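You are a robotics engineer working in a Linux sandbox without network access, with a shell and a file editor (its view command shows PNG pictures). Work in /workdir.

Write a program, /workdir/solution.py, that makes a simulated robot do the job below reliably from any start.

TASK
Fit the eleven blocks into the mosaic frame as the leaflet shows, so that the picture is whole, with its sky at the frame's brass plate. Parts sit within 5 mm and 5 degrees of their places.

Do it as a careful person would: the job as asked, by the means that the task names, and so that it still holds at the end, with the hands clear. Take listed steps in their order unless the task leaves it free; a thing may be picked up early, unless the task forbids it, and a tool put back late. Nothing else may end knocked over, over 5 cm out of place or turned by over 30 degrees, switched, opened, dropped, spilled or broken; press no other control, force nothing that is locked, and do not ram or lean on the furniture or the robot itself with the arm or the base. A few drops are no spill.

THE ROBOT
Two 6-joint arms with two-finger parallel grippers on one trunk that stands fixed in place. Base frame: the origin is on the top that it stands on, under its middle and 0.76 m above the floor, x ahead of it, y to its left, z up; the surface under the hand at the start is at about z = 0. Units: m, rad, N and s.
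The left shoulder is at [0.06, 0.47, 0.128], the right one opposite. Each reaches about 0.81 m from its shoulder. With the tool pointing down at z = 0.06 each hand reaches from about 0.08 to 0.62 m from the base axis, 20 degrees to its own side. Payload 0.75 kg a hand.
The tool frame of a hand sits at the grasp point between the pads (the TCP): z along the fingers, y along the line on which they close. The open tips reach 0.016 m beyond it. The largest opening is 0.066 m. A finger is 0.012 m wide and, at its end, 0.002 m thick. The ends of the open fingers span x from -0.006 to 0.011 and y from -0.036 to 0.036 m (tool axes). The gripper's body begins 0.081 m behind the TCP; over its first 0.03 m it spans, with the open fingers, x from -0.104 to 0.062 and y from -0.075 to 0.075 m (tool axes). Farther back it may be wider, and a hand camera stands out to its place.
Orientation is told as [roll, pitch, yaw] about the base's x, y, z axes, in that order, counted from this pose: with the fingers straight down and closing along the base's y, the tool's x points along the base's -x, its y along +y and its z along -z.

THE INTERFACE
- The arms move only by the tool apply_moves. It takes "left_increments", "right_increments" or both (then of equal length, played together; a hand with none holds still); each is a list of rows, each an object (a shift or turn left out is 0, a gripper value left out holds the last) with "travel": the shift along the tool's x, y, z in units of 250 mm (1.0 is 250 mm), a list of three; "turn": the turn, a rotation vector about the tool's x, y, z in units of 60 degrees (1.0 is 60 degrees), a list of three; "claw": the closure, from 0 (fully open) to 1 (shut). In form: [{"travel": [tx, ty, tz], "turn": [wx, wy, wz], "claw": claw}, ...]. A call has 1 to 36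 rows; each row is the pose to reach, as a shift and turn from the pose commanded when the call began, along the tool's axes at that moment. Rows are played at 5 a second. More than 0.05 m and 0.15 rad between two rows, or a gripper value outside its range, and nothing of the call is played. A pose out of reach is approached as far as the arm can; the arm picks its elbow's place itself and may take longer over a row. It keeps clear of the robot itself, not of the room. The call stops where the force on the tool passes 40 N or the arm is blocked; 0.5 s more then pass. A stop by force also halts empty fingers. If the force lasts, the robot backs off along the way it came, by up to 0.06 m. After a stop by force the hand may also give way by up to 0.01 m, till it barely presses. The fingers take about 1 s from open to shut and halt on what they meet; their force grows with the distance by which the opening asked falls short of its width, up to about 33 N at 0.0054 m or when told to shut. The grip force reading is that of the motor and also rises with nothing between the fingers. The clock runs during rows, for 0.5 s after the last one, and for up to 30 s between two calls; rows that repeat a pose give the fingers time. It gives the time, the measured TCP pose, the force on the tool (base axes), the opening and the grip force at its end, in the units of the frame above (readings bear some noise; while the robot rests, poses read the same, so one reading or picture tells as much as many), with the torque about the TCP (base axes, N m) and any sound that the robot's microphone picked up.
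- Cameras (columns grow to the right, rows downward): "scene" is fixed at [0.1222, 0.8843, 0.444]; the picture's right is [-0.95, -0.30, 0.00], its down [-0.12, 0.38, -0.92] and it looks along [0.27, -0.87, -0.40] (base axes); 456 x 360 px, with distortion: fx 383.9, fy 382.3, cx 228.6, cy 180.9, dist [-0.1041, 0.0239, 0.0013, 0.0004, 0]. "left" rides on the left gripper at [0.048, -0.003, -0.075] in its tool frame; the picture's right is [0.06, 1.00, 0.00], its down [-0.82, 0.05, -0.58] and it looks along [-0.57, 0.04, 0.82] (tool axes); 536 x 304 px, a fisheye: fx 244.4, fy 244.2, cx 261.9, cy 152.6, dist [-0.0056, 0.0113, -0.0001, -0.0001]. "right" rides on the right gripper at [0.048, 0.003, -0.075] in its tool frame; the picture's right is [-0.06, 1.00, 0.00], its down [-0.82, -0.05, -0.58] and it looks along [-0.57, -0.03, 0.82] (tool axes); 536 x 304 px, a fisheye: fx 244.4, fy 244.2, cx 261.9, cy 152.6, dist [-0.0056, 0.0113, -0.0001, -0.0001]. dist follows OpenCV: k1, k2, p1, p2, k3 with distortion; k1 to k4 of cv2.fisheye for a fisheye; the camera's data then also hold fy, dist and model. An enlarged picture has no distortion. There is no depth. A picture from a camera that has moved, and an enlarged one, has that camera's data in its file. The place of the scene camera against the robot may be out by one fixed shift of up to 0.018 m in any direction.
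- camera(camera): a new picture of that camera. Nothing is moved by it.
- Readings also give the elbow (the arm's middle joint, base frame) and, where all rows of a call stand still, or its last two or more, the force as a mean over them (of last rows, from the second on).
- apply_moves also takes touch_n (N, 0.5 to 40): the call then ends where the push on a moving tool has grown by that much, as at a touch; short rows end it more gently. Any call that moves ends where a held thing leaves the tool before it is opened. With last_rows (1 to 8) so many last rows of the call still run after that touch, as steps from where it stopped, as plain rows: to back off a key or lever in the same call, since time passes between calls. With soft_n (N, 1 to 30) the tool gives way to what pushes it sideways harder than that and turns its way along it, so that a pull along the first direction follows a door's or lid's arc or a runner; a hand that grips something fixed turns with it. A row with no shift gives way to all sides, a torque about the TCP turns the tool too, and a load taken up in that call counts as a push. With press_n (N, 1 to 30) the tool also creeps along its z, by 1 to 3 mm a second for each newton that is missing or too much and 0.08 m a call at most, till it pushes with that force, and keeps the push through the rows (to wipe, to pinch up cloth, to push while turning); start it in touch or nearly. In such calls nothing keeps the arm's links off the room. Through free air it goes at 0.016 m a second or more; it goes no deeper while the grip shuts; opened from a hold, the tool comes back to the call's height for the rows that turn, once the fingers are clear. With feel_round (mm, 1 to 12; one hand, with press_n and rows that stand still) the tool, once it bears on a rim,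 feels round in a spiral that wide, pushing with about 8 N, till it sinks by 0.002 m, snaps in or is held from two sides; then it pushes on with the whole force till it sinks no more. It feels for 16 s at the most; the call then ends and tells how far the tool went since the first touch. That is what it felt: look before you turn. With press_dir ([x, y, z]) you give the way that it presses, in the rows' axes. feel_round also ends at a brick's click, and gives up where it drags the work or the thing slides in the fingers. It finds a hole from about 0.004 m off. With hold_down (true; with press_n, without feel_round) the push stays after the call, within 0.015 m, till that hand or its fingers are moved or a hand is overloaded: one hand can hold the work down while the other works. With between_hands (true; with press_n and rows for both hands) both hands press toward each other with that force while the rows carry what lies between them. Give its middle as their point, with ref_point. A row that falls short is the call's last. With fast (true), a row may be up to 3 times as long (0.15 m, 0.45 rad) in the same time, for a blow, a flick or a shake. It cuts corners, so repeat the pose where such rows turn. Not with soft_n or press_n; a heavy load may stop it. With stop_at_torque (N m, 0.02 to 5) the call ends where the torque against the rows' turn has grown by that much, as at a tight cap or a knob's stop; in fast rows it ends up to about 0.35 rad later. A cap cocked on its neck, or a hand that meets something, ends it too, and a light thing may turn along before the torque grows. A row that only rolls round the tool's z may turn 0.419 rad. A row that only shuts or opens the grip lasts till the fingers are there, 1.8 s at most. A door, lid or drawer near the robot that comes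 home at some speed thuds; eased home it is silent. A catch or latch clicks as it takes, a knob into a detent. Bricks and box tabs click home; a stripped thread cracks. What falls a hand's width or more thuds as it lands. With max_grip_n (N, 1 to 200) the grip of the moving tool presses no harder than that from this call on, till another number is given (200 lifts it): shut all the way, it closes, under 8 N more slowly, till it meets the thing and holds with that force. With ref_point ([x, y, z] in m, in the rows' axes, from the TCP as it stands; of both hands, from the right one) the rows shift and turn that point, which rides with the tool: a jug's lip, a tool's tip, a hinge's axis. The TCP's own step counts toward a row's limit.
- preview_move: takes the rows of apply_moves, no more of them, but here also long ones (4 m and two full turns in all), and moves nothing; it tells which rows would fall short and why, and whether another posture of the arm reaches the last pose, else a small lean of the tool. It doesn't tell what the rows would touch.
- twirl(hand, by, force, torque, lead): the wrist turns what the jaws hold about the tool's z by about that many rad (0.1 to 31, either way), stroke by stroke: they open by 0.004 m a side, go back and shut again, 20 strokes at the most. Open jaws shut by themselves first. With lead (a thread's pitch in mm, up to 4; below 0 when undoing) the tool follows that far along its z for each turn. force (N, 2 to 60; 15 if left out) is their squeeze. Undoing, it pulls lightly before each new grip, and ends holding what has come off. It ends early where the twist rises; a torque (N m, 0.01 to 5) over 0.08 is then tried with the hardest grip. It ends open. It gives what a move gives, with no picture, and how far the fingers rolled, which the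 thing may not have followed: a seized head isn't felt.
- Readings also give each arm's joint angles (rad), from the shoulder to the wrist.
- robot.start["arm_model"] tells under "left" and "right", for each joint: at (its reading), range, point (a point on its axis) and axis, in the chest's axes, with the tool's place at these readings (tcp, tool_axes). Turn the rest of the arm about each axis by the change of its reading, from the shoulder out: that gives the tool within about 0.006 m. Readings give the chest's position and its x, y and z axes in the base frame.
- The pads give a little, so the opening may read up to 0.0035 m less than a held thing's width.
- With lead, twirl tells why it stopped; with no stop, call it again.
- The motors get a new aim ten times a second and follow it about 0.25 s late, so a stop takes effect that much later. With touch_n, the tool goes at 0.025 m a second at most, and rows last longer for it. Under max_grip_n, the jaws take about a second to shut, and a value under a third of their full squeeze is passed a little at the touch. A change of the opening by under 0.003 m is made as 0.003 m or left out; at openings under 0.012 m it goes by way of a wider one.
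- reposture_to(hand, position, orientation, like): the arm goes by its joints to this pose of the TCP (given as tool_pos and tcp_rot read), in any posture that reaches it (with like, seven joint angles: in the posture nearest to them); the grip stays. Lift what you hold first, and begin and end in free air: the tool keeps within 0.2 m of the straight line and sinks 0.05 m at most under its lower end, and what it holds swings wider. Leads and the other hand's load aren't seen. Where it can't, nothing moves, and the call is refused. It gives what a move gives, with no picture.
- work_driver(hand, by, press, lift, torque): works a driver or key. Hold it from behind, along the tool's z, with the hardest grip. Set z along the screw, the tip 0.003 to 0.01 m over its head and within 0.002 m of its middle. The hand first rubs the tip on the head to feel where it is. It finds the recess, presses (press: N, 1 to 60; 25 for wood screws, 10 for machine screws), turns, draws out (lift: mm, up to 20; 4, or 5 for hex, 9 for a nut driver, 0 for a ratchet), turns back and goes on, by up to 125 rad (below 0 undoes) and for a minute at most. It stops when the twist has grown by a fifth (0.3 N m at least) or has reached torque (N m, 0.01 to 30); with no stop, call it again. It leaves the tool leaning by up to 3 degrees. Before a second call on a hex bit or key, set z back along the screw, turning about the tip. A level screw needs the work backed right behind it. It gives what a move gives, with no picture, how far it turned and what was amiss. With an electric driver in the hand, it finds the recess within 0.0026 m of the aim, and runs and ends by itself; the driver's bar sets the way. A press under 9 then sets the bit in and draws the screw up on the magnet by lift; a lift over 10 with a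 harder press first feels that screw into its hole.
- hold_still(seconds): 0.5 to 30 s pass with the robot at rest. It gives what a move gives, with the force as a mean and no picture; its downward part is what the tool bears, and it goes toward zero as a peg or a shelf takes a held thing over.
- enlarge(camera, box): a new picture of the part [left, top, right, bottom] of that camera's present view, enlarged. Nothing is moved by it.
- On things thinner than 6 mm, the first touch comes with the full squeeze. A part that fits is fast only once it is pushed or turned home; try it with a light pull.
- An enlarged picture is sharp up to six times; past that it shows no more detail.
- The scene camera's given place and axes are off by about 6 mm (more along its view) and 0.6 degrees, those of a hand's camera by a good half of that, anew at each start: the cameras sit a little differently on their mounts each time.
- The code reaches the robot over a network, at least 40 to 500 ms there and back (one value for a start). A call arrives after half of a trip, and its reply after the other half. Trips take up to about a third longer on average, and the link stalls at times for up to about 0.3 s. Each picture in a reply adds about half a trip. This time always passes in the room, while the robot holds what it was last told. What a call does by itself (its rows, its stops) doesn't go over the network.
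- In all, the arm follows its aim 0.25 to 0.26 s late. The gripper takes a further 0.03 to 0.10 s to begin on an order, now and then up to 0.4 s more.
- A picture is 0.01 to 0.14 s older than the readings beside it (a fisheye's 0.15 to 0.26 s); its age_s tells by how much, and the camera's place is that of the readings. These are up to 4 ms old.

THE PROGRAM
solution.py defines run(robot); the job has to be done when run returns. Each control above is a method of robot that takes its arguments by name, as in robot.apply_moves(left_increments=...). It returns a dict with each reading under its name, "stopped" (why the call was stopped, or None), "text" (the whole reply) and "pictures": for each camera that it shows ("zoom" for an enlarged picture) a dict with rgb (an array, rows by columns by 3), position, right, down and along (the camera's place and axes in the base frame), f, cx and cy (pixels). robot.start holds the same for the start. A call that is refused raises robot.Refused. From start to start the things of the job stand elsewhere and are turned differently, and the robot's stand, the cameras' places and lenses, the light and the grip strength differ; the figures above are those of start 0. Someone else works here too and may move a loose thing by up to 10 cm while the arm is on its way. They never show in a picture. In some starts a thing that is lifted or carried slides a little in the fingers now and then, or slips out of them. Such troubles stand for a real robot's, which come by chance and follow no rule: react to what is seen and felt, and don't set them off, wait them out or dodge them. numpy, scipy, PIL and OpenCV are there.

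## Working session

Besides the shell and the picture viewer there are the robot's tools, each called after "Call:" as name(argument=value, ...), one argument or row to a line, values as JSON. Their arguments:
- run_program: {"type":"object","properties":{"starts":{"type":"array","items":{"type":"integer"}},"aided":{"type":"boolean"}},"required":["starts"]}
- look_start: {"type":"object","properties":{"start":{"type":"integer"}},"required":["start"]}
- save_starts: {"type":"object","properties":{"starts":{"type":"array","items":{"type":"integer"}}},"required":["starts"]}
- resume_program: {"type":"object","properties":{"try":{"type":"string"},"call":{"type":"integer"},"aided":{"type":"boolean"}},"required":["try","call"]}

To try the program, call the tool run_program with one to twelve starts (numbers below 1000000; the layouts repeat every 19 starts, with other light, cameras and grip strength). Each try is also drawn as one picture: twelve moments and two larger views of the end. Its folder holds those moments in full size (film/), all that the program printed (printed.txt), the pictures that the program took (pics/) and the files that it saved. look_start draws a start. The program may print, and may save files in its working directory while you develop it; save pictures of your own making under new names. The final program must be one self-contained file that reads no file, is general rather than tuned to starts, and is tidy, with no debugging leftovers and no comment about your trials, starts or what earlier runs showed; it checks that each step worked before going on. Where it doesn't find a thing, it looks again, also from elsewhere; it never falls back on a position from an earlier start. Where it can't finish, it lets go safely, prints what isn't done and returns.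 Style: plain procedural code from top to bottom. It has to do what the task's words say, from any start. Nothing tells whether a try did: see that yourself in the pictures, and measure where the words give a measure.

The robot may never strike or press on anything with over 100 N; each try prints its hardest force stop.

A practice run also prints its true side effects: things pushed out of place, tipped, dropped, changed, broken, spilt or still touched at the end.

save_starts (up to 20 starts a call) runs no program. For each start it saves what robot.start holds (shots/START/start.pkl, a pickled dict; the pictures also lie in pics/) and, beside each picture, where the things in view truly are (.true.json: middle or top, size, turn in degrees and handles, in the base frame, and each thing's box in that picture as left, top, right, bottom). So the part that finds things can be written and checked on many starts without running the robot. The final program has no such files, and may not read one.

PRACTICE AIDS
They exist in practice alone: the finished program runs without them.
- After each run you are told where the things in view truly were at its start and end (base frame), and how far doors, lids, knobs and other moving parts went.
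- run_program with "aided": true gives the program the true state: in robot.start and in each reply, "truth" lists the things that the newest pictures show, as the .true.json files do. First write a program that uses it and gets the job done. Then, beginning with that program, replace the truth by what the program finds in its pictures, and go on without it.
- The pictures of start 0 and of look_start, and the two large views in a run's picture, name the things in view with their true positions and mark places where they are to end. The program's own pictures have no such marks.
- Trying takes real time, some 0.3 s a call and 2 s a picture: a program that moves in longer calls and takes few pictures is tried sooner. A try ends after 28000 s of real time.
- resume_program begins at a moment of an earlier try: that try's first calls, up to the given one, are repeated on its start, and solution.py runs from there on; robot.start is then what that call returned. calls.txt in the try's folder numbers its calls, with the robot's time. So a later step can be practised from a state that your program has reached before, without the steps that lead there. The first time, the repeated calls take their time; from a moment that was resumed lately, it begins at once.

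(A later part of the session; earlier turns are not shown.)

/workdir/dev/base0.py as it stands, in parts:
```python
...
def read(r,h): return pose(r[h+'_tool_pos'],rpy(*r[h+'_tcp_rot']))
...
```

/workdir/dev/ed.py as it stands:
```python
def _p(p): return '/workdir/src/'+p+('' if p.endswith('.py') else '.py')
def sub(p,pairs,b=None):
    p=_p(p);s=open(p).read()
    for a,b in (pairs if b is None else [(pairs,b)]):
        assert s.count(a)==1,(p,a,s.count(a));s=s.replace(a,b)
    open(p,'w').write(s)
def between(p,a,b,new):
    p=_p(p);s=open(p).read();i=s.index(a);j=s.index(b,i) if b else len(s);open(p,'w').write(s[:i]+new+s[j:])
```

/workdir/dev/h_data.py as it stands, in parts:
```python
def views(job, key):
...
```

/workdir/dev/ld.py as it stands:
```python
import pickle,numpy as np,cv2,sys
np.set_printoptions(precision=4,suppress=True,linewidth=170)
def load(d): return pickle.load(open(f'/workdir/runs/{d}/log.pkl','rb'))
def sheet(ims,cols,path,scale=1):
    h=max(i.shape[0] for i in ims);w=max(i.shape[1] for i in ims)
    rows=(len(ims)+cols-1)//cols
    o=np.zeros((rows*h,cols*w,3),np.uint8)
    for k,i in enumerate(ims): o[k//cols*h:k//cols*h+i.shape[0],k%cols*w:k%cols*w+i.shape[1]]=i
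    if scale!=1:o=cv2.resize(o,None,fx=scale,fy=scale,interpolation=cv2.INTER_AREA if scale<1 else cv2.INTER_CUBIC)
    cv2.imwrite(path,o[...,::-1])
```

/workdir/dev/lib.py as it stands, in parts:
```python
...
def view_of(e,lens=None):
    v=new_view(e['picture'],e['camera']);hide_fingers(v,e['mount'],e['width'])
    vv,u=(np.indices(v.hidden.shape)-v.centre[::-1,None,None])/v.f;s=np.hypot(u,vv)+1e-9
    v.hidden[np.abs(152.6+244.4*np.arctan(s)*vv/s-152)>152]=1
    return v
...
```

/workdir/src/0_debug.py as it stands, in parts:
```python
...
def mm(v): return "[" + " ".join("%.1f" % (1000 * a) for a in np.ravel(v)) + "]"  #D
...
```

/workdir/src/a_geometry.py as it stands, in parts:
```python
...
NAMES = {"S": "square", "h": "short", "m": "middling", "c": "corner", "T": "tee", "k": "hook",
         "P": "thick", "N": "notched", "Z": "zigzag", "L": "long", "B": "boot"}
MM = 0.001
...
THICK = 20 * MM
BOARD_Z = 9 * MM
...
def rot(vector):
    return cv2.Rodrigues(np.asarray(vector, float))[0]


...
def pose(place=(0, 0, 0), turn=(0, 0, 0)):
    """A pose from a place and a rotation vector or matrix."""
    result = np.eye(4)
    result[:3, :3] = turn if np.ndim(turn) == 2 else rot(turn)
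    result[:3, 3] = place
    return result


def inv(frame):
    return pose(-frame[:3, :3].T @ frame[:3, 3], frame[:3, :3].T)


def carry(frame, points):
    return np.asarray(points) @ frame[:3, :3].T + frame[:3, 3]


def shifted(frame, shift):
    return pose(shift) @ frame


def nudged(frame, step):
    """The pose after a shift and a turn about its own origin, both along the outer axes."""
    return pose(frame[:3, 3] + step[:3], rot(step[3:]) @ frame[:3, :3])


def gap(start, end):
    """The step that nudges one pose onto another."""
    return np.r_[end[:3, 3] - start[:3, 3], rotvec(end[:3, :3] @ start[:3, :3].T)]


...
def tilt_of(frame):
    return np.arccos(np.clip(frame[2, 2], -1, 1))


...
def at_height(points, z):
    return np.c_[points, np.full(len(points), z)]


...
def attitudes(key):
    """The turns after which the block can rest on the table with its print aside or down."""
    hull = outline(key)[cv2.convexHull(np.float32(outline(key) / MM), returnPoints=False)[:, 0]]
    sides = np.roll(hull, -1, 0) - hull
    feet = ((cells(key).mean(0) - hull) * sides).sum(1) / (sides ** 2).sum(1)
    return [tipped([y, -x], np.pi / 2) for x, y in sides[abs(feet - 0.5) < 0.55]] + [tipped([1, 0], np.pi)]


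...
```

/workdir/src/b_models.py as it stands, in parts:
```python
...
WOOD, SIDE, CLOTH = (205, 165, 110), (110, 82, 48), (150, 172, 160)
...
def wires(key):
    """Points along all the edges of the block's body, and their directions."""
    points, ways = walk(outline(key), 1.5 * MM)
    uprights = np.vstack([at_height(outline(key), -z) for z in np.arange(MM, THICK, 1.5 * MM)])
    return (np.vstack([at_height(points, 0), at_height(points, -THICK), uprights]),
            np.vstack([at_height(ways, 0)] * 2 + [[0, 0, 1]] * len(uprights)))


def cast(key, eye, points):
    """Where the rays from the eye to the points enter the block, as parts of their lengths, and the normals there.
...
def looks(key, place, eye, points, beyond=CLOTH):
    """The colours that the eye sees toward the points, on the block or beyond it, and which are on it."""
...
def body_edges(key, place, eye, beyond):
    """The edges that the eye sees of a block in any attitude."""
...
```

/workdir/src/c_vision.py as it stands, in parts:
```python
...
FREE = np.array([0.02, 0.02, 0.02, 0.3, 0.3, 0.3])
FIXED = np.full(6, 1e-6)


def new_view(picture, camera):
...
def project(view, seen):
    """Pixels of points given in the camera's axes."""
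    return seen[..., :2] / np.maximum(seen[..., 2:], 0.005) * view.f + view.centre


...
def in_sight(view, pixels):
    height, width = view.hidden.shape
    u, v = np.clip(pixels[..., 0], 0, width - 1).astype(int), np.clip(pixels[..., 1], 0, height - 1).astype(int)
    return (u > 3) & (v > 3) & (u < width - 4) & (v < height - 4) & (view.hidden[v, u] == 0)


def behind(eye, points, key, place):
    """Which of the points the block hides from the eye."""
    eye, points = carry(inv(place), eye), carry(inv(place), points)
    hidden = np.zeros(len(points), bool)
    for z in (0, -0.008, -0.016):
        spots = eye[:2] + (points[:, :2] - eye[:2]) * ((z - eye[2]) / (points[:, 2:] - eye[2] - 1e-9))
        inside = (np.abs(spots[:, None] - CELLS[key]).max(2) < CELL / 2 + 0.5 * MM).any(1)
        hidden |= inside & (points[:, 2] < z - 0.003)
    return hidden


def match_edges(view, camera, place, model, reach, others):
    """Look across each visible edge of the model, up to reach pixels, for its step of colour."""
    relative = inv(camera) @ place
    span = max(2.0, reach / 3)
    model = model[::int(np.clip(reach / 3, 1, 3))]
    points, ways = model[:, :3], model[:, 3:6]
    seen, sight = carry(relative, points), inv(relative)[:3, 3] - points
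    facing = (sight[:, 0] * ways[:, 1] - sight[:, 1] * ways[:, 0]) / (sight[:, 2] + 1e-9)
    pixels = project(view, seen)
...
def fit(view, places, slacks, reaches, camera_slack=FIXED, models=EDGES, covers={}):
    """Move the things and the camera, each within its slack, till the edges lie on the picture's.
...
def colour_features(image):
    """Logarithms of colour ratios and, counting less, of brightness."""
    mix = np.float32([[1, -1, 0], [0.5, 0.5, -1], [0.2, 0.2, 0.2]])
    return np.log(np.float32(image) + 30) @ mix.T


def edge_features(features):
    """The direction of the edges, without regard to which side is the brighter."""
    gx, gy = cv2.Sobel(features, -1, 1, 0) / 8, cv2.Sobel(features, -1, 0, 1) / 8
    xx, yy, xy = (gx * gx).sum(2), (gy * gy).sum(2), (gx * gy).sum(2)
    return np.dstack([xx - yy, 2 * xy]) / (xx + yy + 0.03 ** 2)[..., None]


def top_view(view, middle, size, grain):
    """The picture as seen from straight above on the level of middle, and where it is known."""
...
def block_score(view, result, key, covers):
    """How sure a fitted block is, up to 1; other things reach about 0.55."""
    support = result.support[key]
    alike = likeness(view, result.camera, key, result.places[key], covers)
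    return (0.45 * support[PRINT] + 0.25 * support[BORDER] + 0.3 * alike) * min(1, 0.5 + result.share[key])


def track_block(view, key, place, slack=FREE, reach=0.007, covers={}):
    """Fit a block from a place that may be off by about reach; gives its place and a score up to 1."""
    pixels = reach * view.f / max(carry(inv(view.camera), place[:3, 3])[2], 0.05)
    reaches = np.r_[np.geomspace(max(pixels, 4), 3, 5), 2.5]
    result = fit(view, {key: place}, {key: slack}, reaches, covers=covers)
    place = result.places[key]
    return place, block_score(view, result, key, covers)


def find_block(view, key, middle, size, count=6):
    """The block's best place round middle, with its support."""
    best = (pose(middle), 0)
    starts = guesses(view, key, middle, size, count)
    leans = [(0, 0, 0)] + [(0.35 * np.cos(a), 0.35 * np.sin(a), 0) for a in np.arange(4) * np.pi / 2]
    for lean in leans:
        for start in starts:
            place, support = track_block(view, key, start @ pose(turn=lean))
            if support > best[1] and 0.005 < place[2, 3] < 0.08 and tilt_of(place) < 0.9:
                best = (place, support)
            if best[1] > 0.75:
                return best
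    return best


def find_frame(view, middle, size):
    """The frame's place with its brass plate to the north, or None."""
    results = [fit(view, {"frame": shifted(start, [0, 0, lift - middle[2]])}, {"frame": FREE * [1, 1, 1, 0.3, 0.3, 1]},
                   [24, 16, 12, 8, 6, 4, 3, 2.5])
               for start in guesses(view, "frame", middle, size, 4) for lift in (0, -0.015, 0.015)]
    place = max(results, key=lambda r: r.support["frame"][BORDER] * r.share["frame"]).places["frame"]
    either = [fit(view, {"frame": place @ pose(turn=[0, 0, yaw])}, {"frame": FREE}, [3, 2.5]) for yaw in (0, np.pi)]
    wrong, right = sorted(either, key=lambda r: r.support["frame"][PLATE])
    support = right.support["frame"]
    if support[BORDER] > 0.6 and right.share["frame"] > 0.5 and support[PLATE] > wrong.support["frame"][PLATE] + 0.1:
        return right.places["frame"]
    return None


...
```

```bash
cd /workdir/dev && python - <<'E'
from ed import *
between('c_vision','def behind(','def match_edges','''def behind(eye, points, key, place):
    """Which of the points the block hides from the eye."""
    return cast(key, carry(inv(place), eye), carry(inv(place), points))[0] < 0.97


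''')
sub('c_vision','''def track_block(view, key, place, slack=FREE, reach=0.007, covers={}):
    """Fit a block from a place that may be off by about reach; gives its place and a score up to 1."""
    pixels = reach * view.f / max(carry(inv(view.camera), place[:3, 3])[2], 0.05)
    reaches = np.r_[np.geomspace(max(pixels, 4), 3, 5), 2.5]
    result = fit(view, {key: place}, {key: slack}, reaches, covers=covers)
    place = result.places[key]
    return place, block_score(view, result, key, covers)
''','''def glimpse(view, place, covers):
    """Points on a grid across the line of sight at a place, as far as they are in view, and the colours seen there."""
    middle = carry(inv(view.camera) @ place, [0, 0, -THICK / 2])
    seen = middle + at_height(np.mgrid[-30:31, -30:31].reshape(2, -1).T * 2 * MM, 0)
    pixels, points = project(view, seen), carry(view.camera, seen)
    use = in_sight(view, pixels)
    for other in covers:
        use &= ~behind(view.camera[:3, 3], points, other, covers[other])
    return points[use], view.image[pixels[use, 1].astype(int), pixels[use, 0].astype(int)]


def track_body(view, key, place, slack, reaches, covers):
    """Fit a block by the edges of its whole body; gives its place, and a score for its edges and colours."""
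    eye, (points, seen) = view.camera[:3, 3], glimpse(view, place, covers)
    if len(points) < 500:
        return place, 0
    beyond = np.median(seen, 0)
    for part in np.array_split(reaches, 2):
        result = fit(view, {key: place}, {key: slack}, part, models={key: body_edges(key, place, eye, beyond)},
                     covers=covers)
        place = result.places[key]
    points, seen = glimpse(view, place, covers)
    colours, met = looks(key, place, eye, points)
    if met.sum() < 40:
        return place, 0
    misses = colour_features(seen[met]) - colour_features(colours[met])
    misses -= np.clip(np.median(misses, 0), [-0.08, -0.12, -0.25], [0.08, 0.12, 0.25])
    alike = np.exp(-(misses ** 2).sum(1) / 0.2 ** 2).mean()
    return place, (0.6 * result.agreement + 0.4 * alike) * min(1, 0.5 + result.share[key])


def track_block(view, key, place, slack=FREE, reach=0.007, covers={}):
    """Fit a block from a place that may be off by about reach; gives its place and a score up to 1."""
    eye = carry(inv(place), view.camera[:3, 3])
    reaches = np.r_[np.geomspace(max(reach * view.f / max(carry(inv(view.camera), place[:3, 3])[2], 0.05), 4), 3, 5), 2.5]
    if tilt_of(place) > ASKEW or eye[2] < 0.3 * np.linalg.norm(eye):
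        return track_body(view, key, place, slack, reaches, covers)
    result = fit(view, {key: place}, {key: slack}, reaches, covers=covers)
    return result.places[key], block_score(view, result, key, covers)
''')
sub('c_vision','tilt_of(place) < 0.9','tilt_of(place) < ASKEW')
sub('c_vision','''FIXED = np.full(6, 1e-6)
''','''FIXED = np.full(6, 1e-6)
ASKEW = 0.9  # a block that is tilted by more than this has tumbled
''')
sub('c_vision','''def find_frame(''','''def tumbled_guesses(view, key, middle, size):
    """For each way that the block can have tumbled, its likeliest place within a square round middle, with a score."""
    grain, guessed = 2.5 * MM, []
    features = top_view(view, middle, size + 24.5 * grain, grain)[0]
    lines, points = edge_features(features), middle + at_height(np.mgrid[-24:25, -24:25].reshape(2, -1).T[:, ::-1] * grain, 0)
    for attitude in attitudes(key):
        for yaw in np.arange(24) * np.pi / 12:
            place = pose(middle, rot([0, 0, yaw]) @ attitude)
            body = carry(place, wires(key)[0])
            place = shifted(place, [*middle[:2] - body.mean(0)[:2], BOARD_Z - body[:, 2].min()])
            colours, met = looks(key, place, view.camera[:3, 3], points)
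            colours = colour_features(cv2.GaussianBlur(colours.reshape(49, 49, 3), (0, 0), 0.7))
            rim, mask = edge_features(colours), np.float32(np.dstack([met.reshape(49, 49)] * 3))
            scores = (cv2.matchTemplate(lines, rim, cv2.TM_CCORR) / (np.linalg.norm(rim, axis=2).sum() + 30)
                      - 1.5 * cv2.matchTemplate(features, colours, cv2.TM_SQDIFF, mask=mask) / met.sum())
            _, score, _, spot = cv2.minMaxLoc(scores)
            guessed.append((score, shifted(place, [*np.array(spot) * grain - size, 0])))
    return guessed


def find_frame(''')
E
cat > t22.py <<'E'
from lib import *
LOOSE=np.array([0.004,0.004,0.004,0.03,0.03,0.03])
def find_tumbled(views,key,near,covers):
    guessed=[]
    for view in views[:NV]:
        g=[]
        for x,y in np.mgrid[-1:2,-1:2].reshape(2,-1).T*0.07:
            g+=tumbled_guesses(view,key,np.array([near[0]+x,near[1]+y,0.035]),0.04)
        guessed+=[(s,p,view) for s,p in sorted(g,key=lambda e:-e[0])[:20]]
    out=[]
    for s,p,view in guessed:
        p,sc=track_block(view,key,p,covers=covers)
        out.append((sc,s,p))
    out.sort(key=lambda e:-e[0]);res=[]
    for sc,s,p in out[:15]:
        scs=[track_block(v,key,p,LOOSE,0.004,covers)[1] for v in views]
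        res.append((np.mean([a for a in scs if a>0] or [0]),scs,s,p))
    return sorted(res,key=lambda e:-e[0])
NV=2
ims=[]
d=sys.argv[1]
L=load(d); seen={}
f=np.array({'123':[.35,0,0],'126':[.35,-.1,0],'137':[.35,0,0]}[d[-3:]])
for e in L:
    if e['tag']=='view' and 'lost' in e: seen.setdefault(e['lost'][0],[]).append(e)
for k,es in seen.items():
    if len(sys.argv)>2 and k not in sys.argv[2]: continue
    t=[e['truth'].get(NAMES[k]+' mosaic block') for e in es]; t=[a for a in t if a][-1]
    t0=time.time();views=[view_of(e) for e in es]
    res=find_tumbled(views,k,es[0]['lost'][1],{})
    def desc(r):
        p=r[3];return '%.2f %s g%.2f off %s tilt %.0f yaw %.0f'%(r[0],np.round(r[1],2),r[2],mm(carry(p,[0,0,-.01])+f-t['centre']),np.degrees(tilt_of(p)),np.degrees(np.arctan2(p[1,2],p[0,2])))
    other=[r for r in res if r[3][:3,2]@res[0][3][:3,2]<.7 or np.linalg.norm(gap(r[3],res[0][3])[:3])>.025]
    print(k,t['tilt'],'%.0fs'%(time.time()-t0),desc(res[0]),'| next %.2f'%other[0][0] if other else '',flush=True)
    for e,v in list(zip(es,views))[1:5]:
        p=res[0][3];im=e['picture']['rgb'].copy()
        m=body_edges(k,p,v.camera[:3,3],CLOTH)
        for a in project(v,carry(inv(v.camera)@p,m[::2,:3])): cv2.circle(im,tuple(np.int32(np.clip(a,-9,999))),0,(255,0,255),-1)
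        u=project(v,carry(inv(v.camera),np.array(t['centre'])-f));im=cv2.copyMakeBorder(im,150,150,150,150,cv2.BORDER_CONSTANT); x,y=np.int32(np.clip(u,0,535))+150
        ims.append(im[y-100:y+100,x-100:x+100].copy())
sheet(ims,8,'../v/a%s.png'%d[-3:],1)
E
export OMP_NUM_THREADS=1 OPENBLAS_NUM_THREADS=1; (python t22.py 031_start123 > /tmp/o1 2>&1 &  python t22.py 031_start126 > /tmp/o2 2>&1; wait); cat /tmp/o1 /tmp/o2
```

```text
S 90 19s 0.75 [0.79 0.76 0.7  0.73 0.77] g0.29 off [-1.0 0.6 0.1] tilt 92 yaw -60 | next 0.70
h 90 16s 0.66 [0.8  0.7  0.52 0.58 0.72] g0.28 off [2.1 -2.3 -3.4] tilt 91 yaw 95 | next 0.62
m 0 18s 0.36 [0.37 0.35 0.34 0.55 0.2 ] g-0.07 off [0.3 0.7 3.2] tilt 178 yaw 40 | next 0.30
c 90 22s 0.68 [0.79 0.72 0.55 0.66 0.65] g0.54 off [4.0 -4.4 5.2] tilt 94 yaw 111 | next 0.66
T 90 26s 0.65 [0.62 0.54 0.76 0.65 0.68] g0.47 off [-0.9 -2.6 1.7] tilt 88 yaw -131 | next 0.58
k 90 20s 0.62 [0.53 0.74 0.   0.53 0.67] g0.44 off [2.3 -1.4 -2.9] tilt 90 yaw -143 | next 0.45
P 0 25s 0.58 [0.65 0.59 0.   0.   0.49] g0.21 off [-100.3 -126.0 2.8] tilt 82 yaw -143 | next 0.46
N 90 22s 0.77 [0.89 0.75 0.   0.66 0.8 ] g0.58 off [1.6 0.1 -2.4] tilt 90 yaw 47 | next 0.71
Z 180 27s 0.77 [0.75 0.79 0.71 0.84 0.74] g0.21 off [3.0 1.9 1.4] tilt 178 yaw -83 | next 0.54
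L 90 18s 0.71 [0.65 0.75 0.69 0.79 0.66] g0.41 off [-0.2 -3.4 18.0] tilt 92 yaw -53 | next 0.70
B 90 18s 0.63 [0.65 0.66 0.   0.47 0.73] g0.61 off [-0.5 -2.3 9.6] tilt 93 yaw 108 | next 0.44
S 180 19s 0.84 [0.88 0.84 0.   0.87 0.75] g0.36 off [1.0 -4.1 -0.1] tilt 179 yaw -114 
h 90 16s 0.82 [0.81 0.85 0.   0.79 0.83] g0.53 off [1.0 -1.0 -6.6] tilt 90 yaw -22 | next 0.74
m 90 18s 0.72 [0.77 0.75 0.   0.56 0.79] g0.32 off [0.2 -3.7 0.5] tilt 91 yaw 80 | next 0.63
c 90 22s 0.73 [0.76 0.8  0.6  0.79 0.71] g0.49 off [-1.1 0.0 2.3] tilt 90 yaw -24 | next 0.56
T 90 26s 0.73 [0.78 0.7  0.   0.64 0.8 ] g0.38 off [-0.3 1.0 -0.4] tilt 90 yaw 49 | next 0.66
k 90 20s 0.66 [0.65 0.7  0.56 0.62 0.74] g0.39 off [1.7 -2.9 -6.9] tilt 89 yaw 146 | next 0.62
P 0 25s 0.25 [0.27 0.28 0.2  0.26 0.  ] g-0.07 off [157.7 74.7 52.3] tilt 87 yaw -2 | next 0.25
N 52 22s 0.34 [0.36 0.36 0.34 0.37 0.26] g0.18 off [47.6 -187.1 -11.7] tilt 171 yaw -85 | next 0.32
Z 90 26s 0.68 [0.6  0.67 0.73 0.64 0.74] g0.17 off [1.8 0.9 -1.9] tilt 91 yaw -136 | next 0.42
L 89 19s 0.72 [0.69 0.75 0.73 0.69 0.74] g0.50 off [-0.9 1.9 3.3] tilt 94 yaw -96 | next 0.70
B 90 19s 0.76 [0.68 0.83 0.76 0.79 0.74] g0.58 off [0.0 1.6 -1.8] tilt 90 yaw -90 | next 0.52
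```

```bash
cd /workdir/dev && python - <<'E'
from ed import *
sub('c_vision','''def find_frame(''','''def find_tumbled(view, key, middle, covers):
    """The places round middle at which the block may have tumbled, with their scores, the best first."""
    guessed = [guess for x in (-0.035, 0.035) for y in (-0.07, 0, 0.07)
               for guess in tumbled_guesses(view, key, middle + [x, y, 0], 0.04)]
    found = [track_block(view, key, place, covers=covers) for _, place in sorted(guessed, key=lambda each: -each[0])[:24]]
    return sorted((each for each in found if tilt_of(each[0]) > ASKEW), key=lambda each: -each[1])


def triangulate(views, key, place, covers):
    """Fit a block to views from several sides; gives its place and its mean score in those that show it."""
    for slack in (FREE, FREE / 10):
        normal, pull, scores = 0.001 * np.eye(6), np.zeros(6), []
        for view in views:
            found, score = track_block(view, key, place, slack, covers=covers)
            sight = np.r_[gap(view.camera, found)[:3], 0, 0, 0]
            weight = score ** 4 * (np.eye(6) - 0.99 * np.outer(sight, sight) / (sight @ sight))
            normal, pull, scores = normal + weight, pull + weight @ gap(place, found), scores + [score] * (score > 0)
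        place = nudged(place, np.linalg.solve(normal, pull))
    return place, sum(scores) / max(len(scores), 2)


def find_frame(''')
sub('c_vision','scores + [score] * (score > 0)','scores + [score] * int(score > 0)')
E
python - <<'E'
s=open('t22.py').read()
a=s.index('def find_tumbled');b=s.index('NV=2')
s=s[:a]+'''def find_all(views,key,near,covers):
    out=[]
    for view,x in zip(views,(-.02,-.11,.06)):
        out=find_tumbled(view,key,np.array([near[0]+x+.02,near[1],.035]),covers)
        if out and out[0][1]>.6: break
    res=[]
    for p,sc in out[:12]:
        q,s=triangulate(views,key,p,covers)
        res.append((s,[],sc,q))
    return sorted(res,key=lambda e:-e[0]) or [(0,[],0,np.eye(4))]
'''+s[b:]
s=s.replace('res=find_tumbled(','res=find_all(')
open('t22.py','w').write(s)
E
export OMP_NUM_THREADS=1 OPENBLAS_NUM_THREADS=1; (python t22.py 031_start123 > /tmp/o1 2>&1 &  python t22.py 031_start126 > /tmp/o2 2>&1; python t22.py 031_start137 ShcTkZ > /tmp/o3 2>&1; wait); cat /tmp/o1 /tmp/o2 /tmp/o3
```

```text
S 90 8s 0.75 [] g0.69 off [1.2 -0.6 -2.1] tilt 88 yaw -60 | next 0.71
h 90 7s 0.66 [] g0.74 off [1.1 -2.0 -0.6] tilt 91 yaw 95 | next 0.60
m 0 12s 0.41 [] g0.81 off [-150.9 91.4 3.7] tilt 89 yaw 94 | next 0.32
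c 90 9s 0.68 [] g0.67 off [1.6 -3.7 0.2] tilt 88 yaw -70 | next 0.65
T 90 11s 0.66 [] g0.66 off [0.5 -2.0 0.6] tilt 90 yaw -129 | next 0.60
k 90 15s 0.62 [] g0.74 off [0.0 -0.5 -0.0] tilt 90 yaw -143 | next 0.26
P 0 11s 0.63 [] g0.61 off [-101.7 -122.4 14.3] tilt 87 yaw -146 | next 0.43
N 90 10s 0.77 [] g0.89 off [1.3 0.7 -2.2] tilt 90 yaw 47 | next 0.71
Z 180 11s 0.77 [] g0.63 off [4.1 0.3 -2.1] tilt 179 yaw -79 | next 0.48
L 90 8s 0.72 [] g0.66 off [2.2 -3.0 0.7] tilt 91 yaw -53 | next 0.70
B 90 7s 0.57 [] g0.71 off [9.6 -2.6 -12.0] tilt 95 yaw 109 | next 0.53
S 180 8s 0.84 [] g0.88 off [1.4 -3.9 -1.9] tilt 178 yaw -50 
h 90 7s 0.80 [] g0.84 off [0.7 -0.6 -1.2] tilt 90 yaw -21 | next 0.73
m 90 8s 0.72 [] g0.77 off [0.7 -3.6 -1.1] tilt 90 yaw 79 | next 0.62
c 90 10s 0.73 [] g0.74 off [-0.1 0.2 -0.4] tilt 90 yaw -24 | next 0.55
T 90 11s 0.73 [] g0.78 off [-0.3 0.3 0.1] tilt 90 yaw 49 | next 0.66
k 90 9s 0.64 [] g0.52 off [1.2 -2.7 -1.8] tilt 90 yaw 145 | next 0.62
P 0 28s 0.41 [] g0.44 off [211.7 63.8 38.8] tilt 89 yaw 87 | next 0.35
N 52 23s 0.37 [] g0.36 off [46.1 -187.8 -11.1] tilt 178 yaw 33 | next 0.29
Z 90 25s 0.64 [] g0.82 off [0.3 0.8 0.1] tilt 91 yaw -136 | next 0.46
L 89 9s 0.73 [] g0.60 off [-0.5 0.0 0.2] tilt 91 yaw 84 | next 0.72
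B 90 10s 0.76 [] g0.67 off [-0.8 1.4 -0.0] tilt 90 yaw -90 | next 0.53
S 79 23s 0.34 [] g0.35 off [129.3 56.0 -16.3] tilt 67 yaw 29 | next 0.21
h 90 7s 0.69 [] g0.81 off [-3.6 0.1 -3.5] tilt 92 yaw 35 | next 0.68
c 90 10s 0.79 [] g0.75 off [-0.8 -1.3 -0.7] tilt 90 yaw -72 | next 0.71
T 90 11s 0.73 [] g0.83 off [-2.7 -1.7 -0.1] tilt 90 yaw 65 | next 0.71
k 90 9s 0.74 [] g0.82 off [-2.2 1.5 -1.2] tilt 90 yaw 12 | next 0.53
Z 90 12s 0.76 [] g0.80 off [-2.6 -1.3 -1.2] tilt 90 yaw 9 | next 0.45
```

View /workdir/v/a123.png

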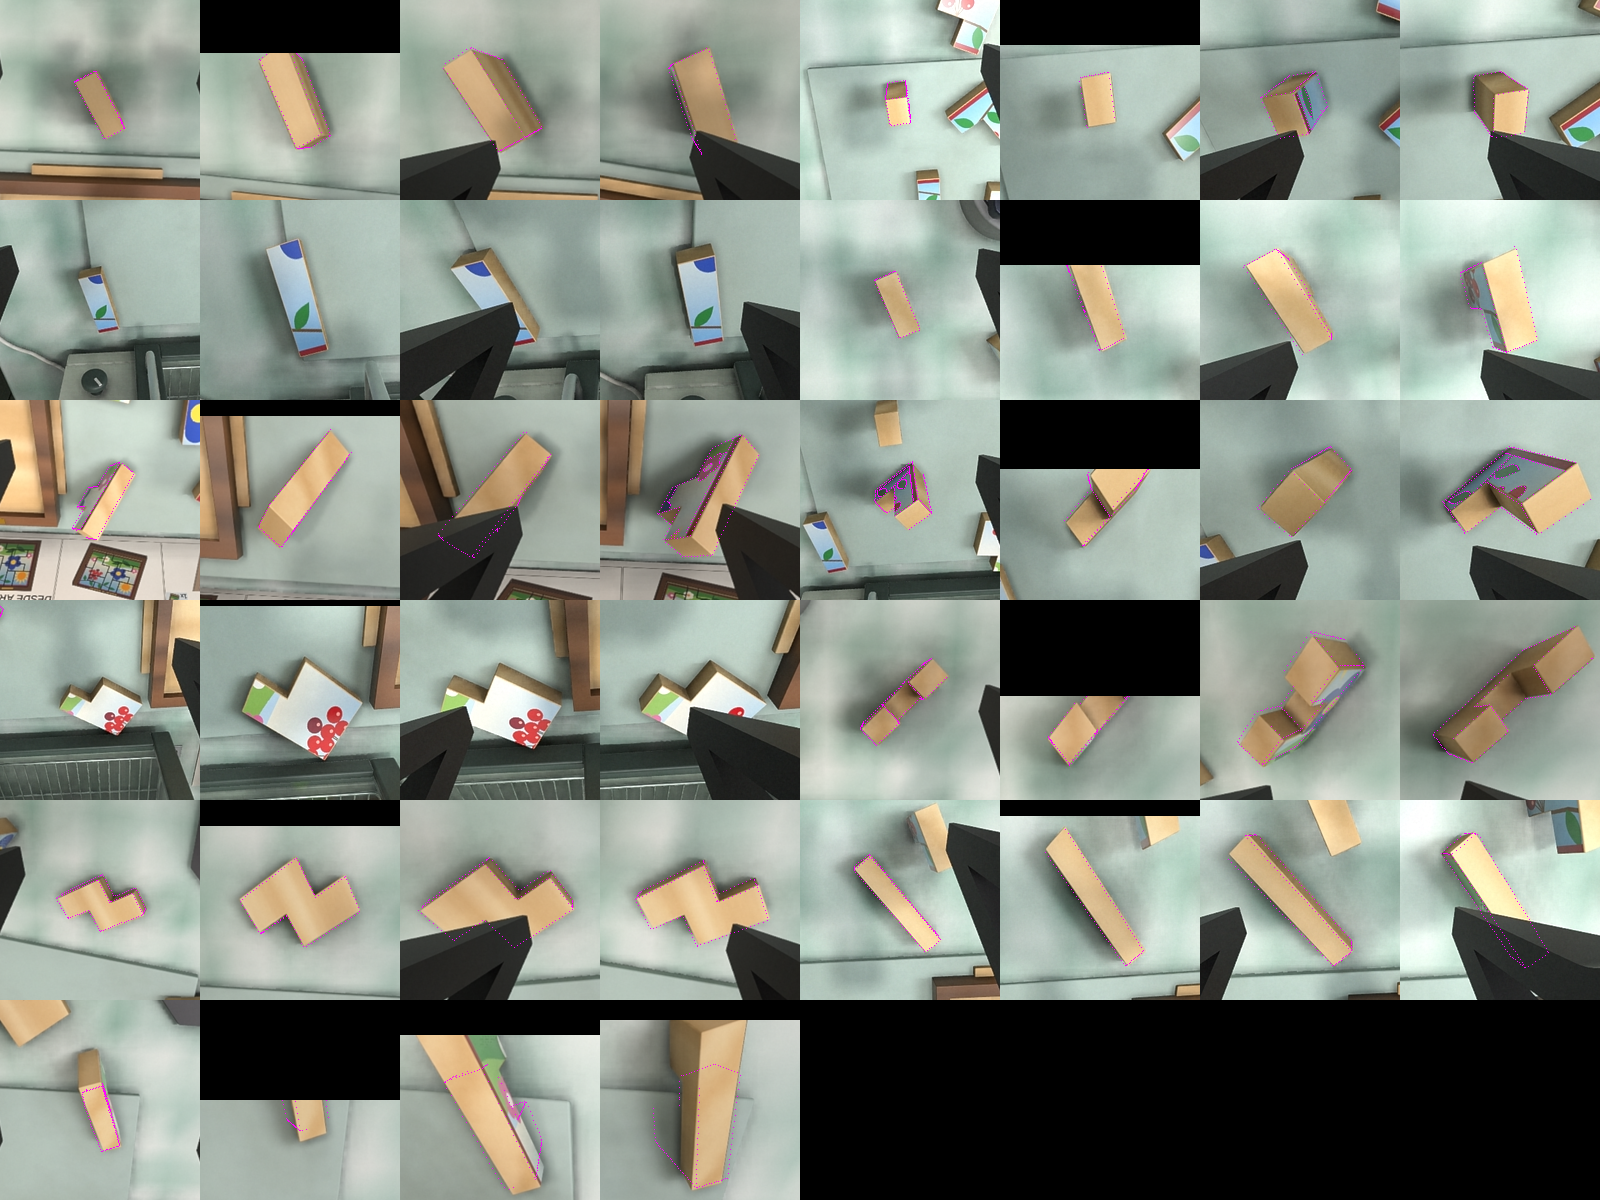

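```bash
cd /workdir; ls; wc -l src/*; cat build.sh
```

```text
bak
build.sh
dev
pics
runs
shots
solution.py
src
start0
v
    25 src/0_debug.py
   156 src/a_geometry.py
   207 src/b_models.py
   340 src/c_vision.py
   399 src/d_arm.py
   236 src/e_look.py
   248 src/f_plan.py
   383 src/g_task.py
  1994 total
#!/bin/bash
# build.sh [final]: joins src/ into solution.py
cd /workdir
python - "$1" <<'PY'
import glob,sys,re
final=sys.argv[1]=='final'
parts=[open(f).read().rstrip('\n') for f in sorted(glob.glob('src/[a-z]_*.py'))]
text='\n\n\n'.join(parts)+'\n'
if final:
    text=''.join(l for l in text.splitlines(True) if not l.rstrip().endswith('#D'))
else:
    text+='\n\n'+open('src/0_debug.py').read()
open('solution.py','w').write(text)
compile(text,'solution.py','exec');print(len(text.splitlines()),'lines')
PY
```

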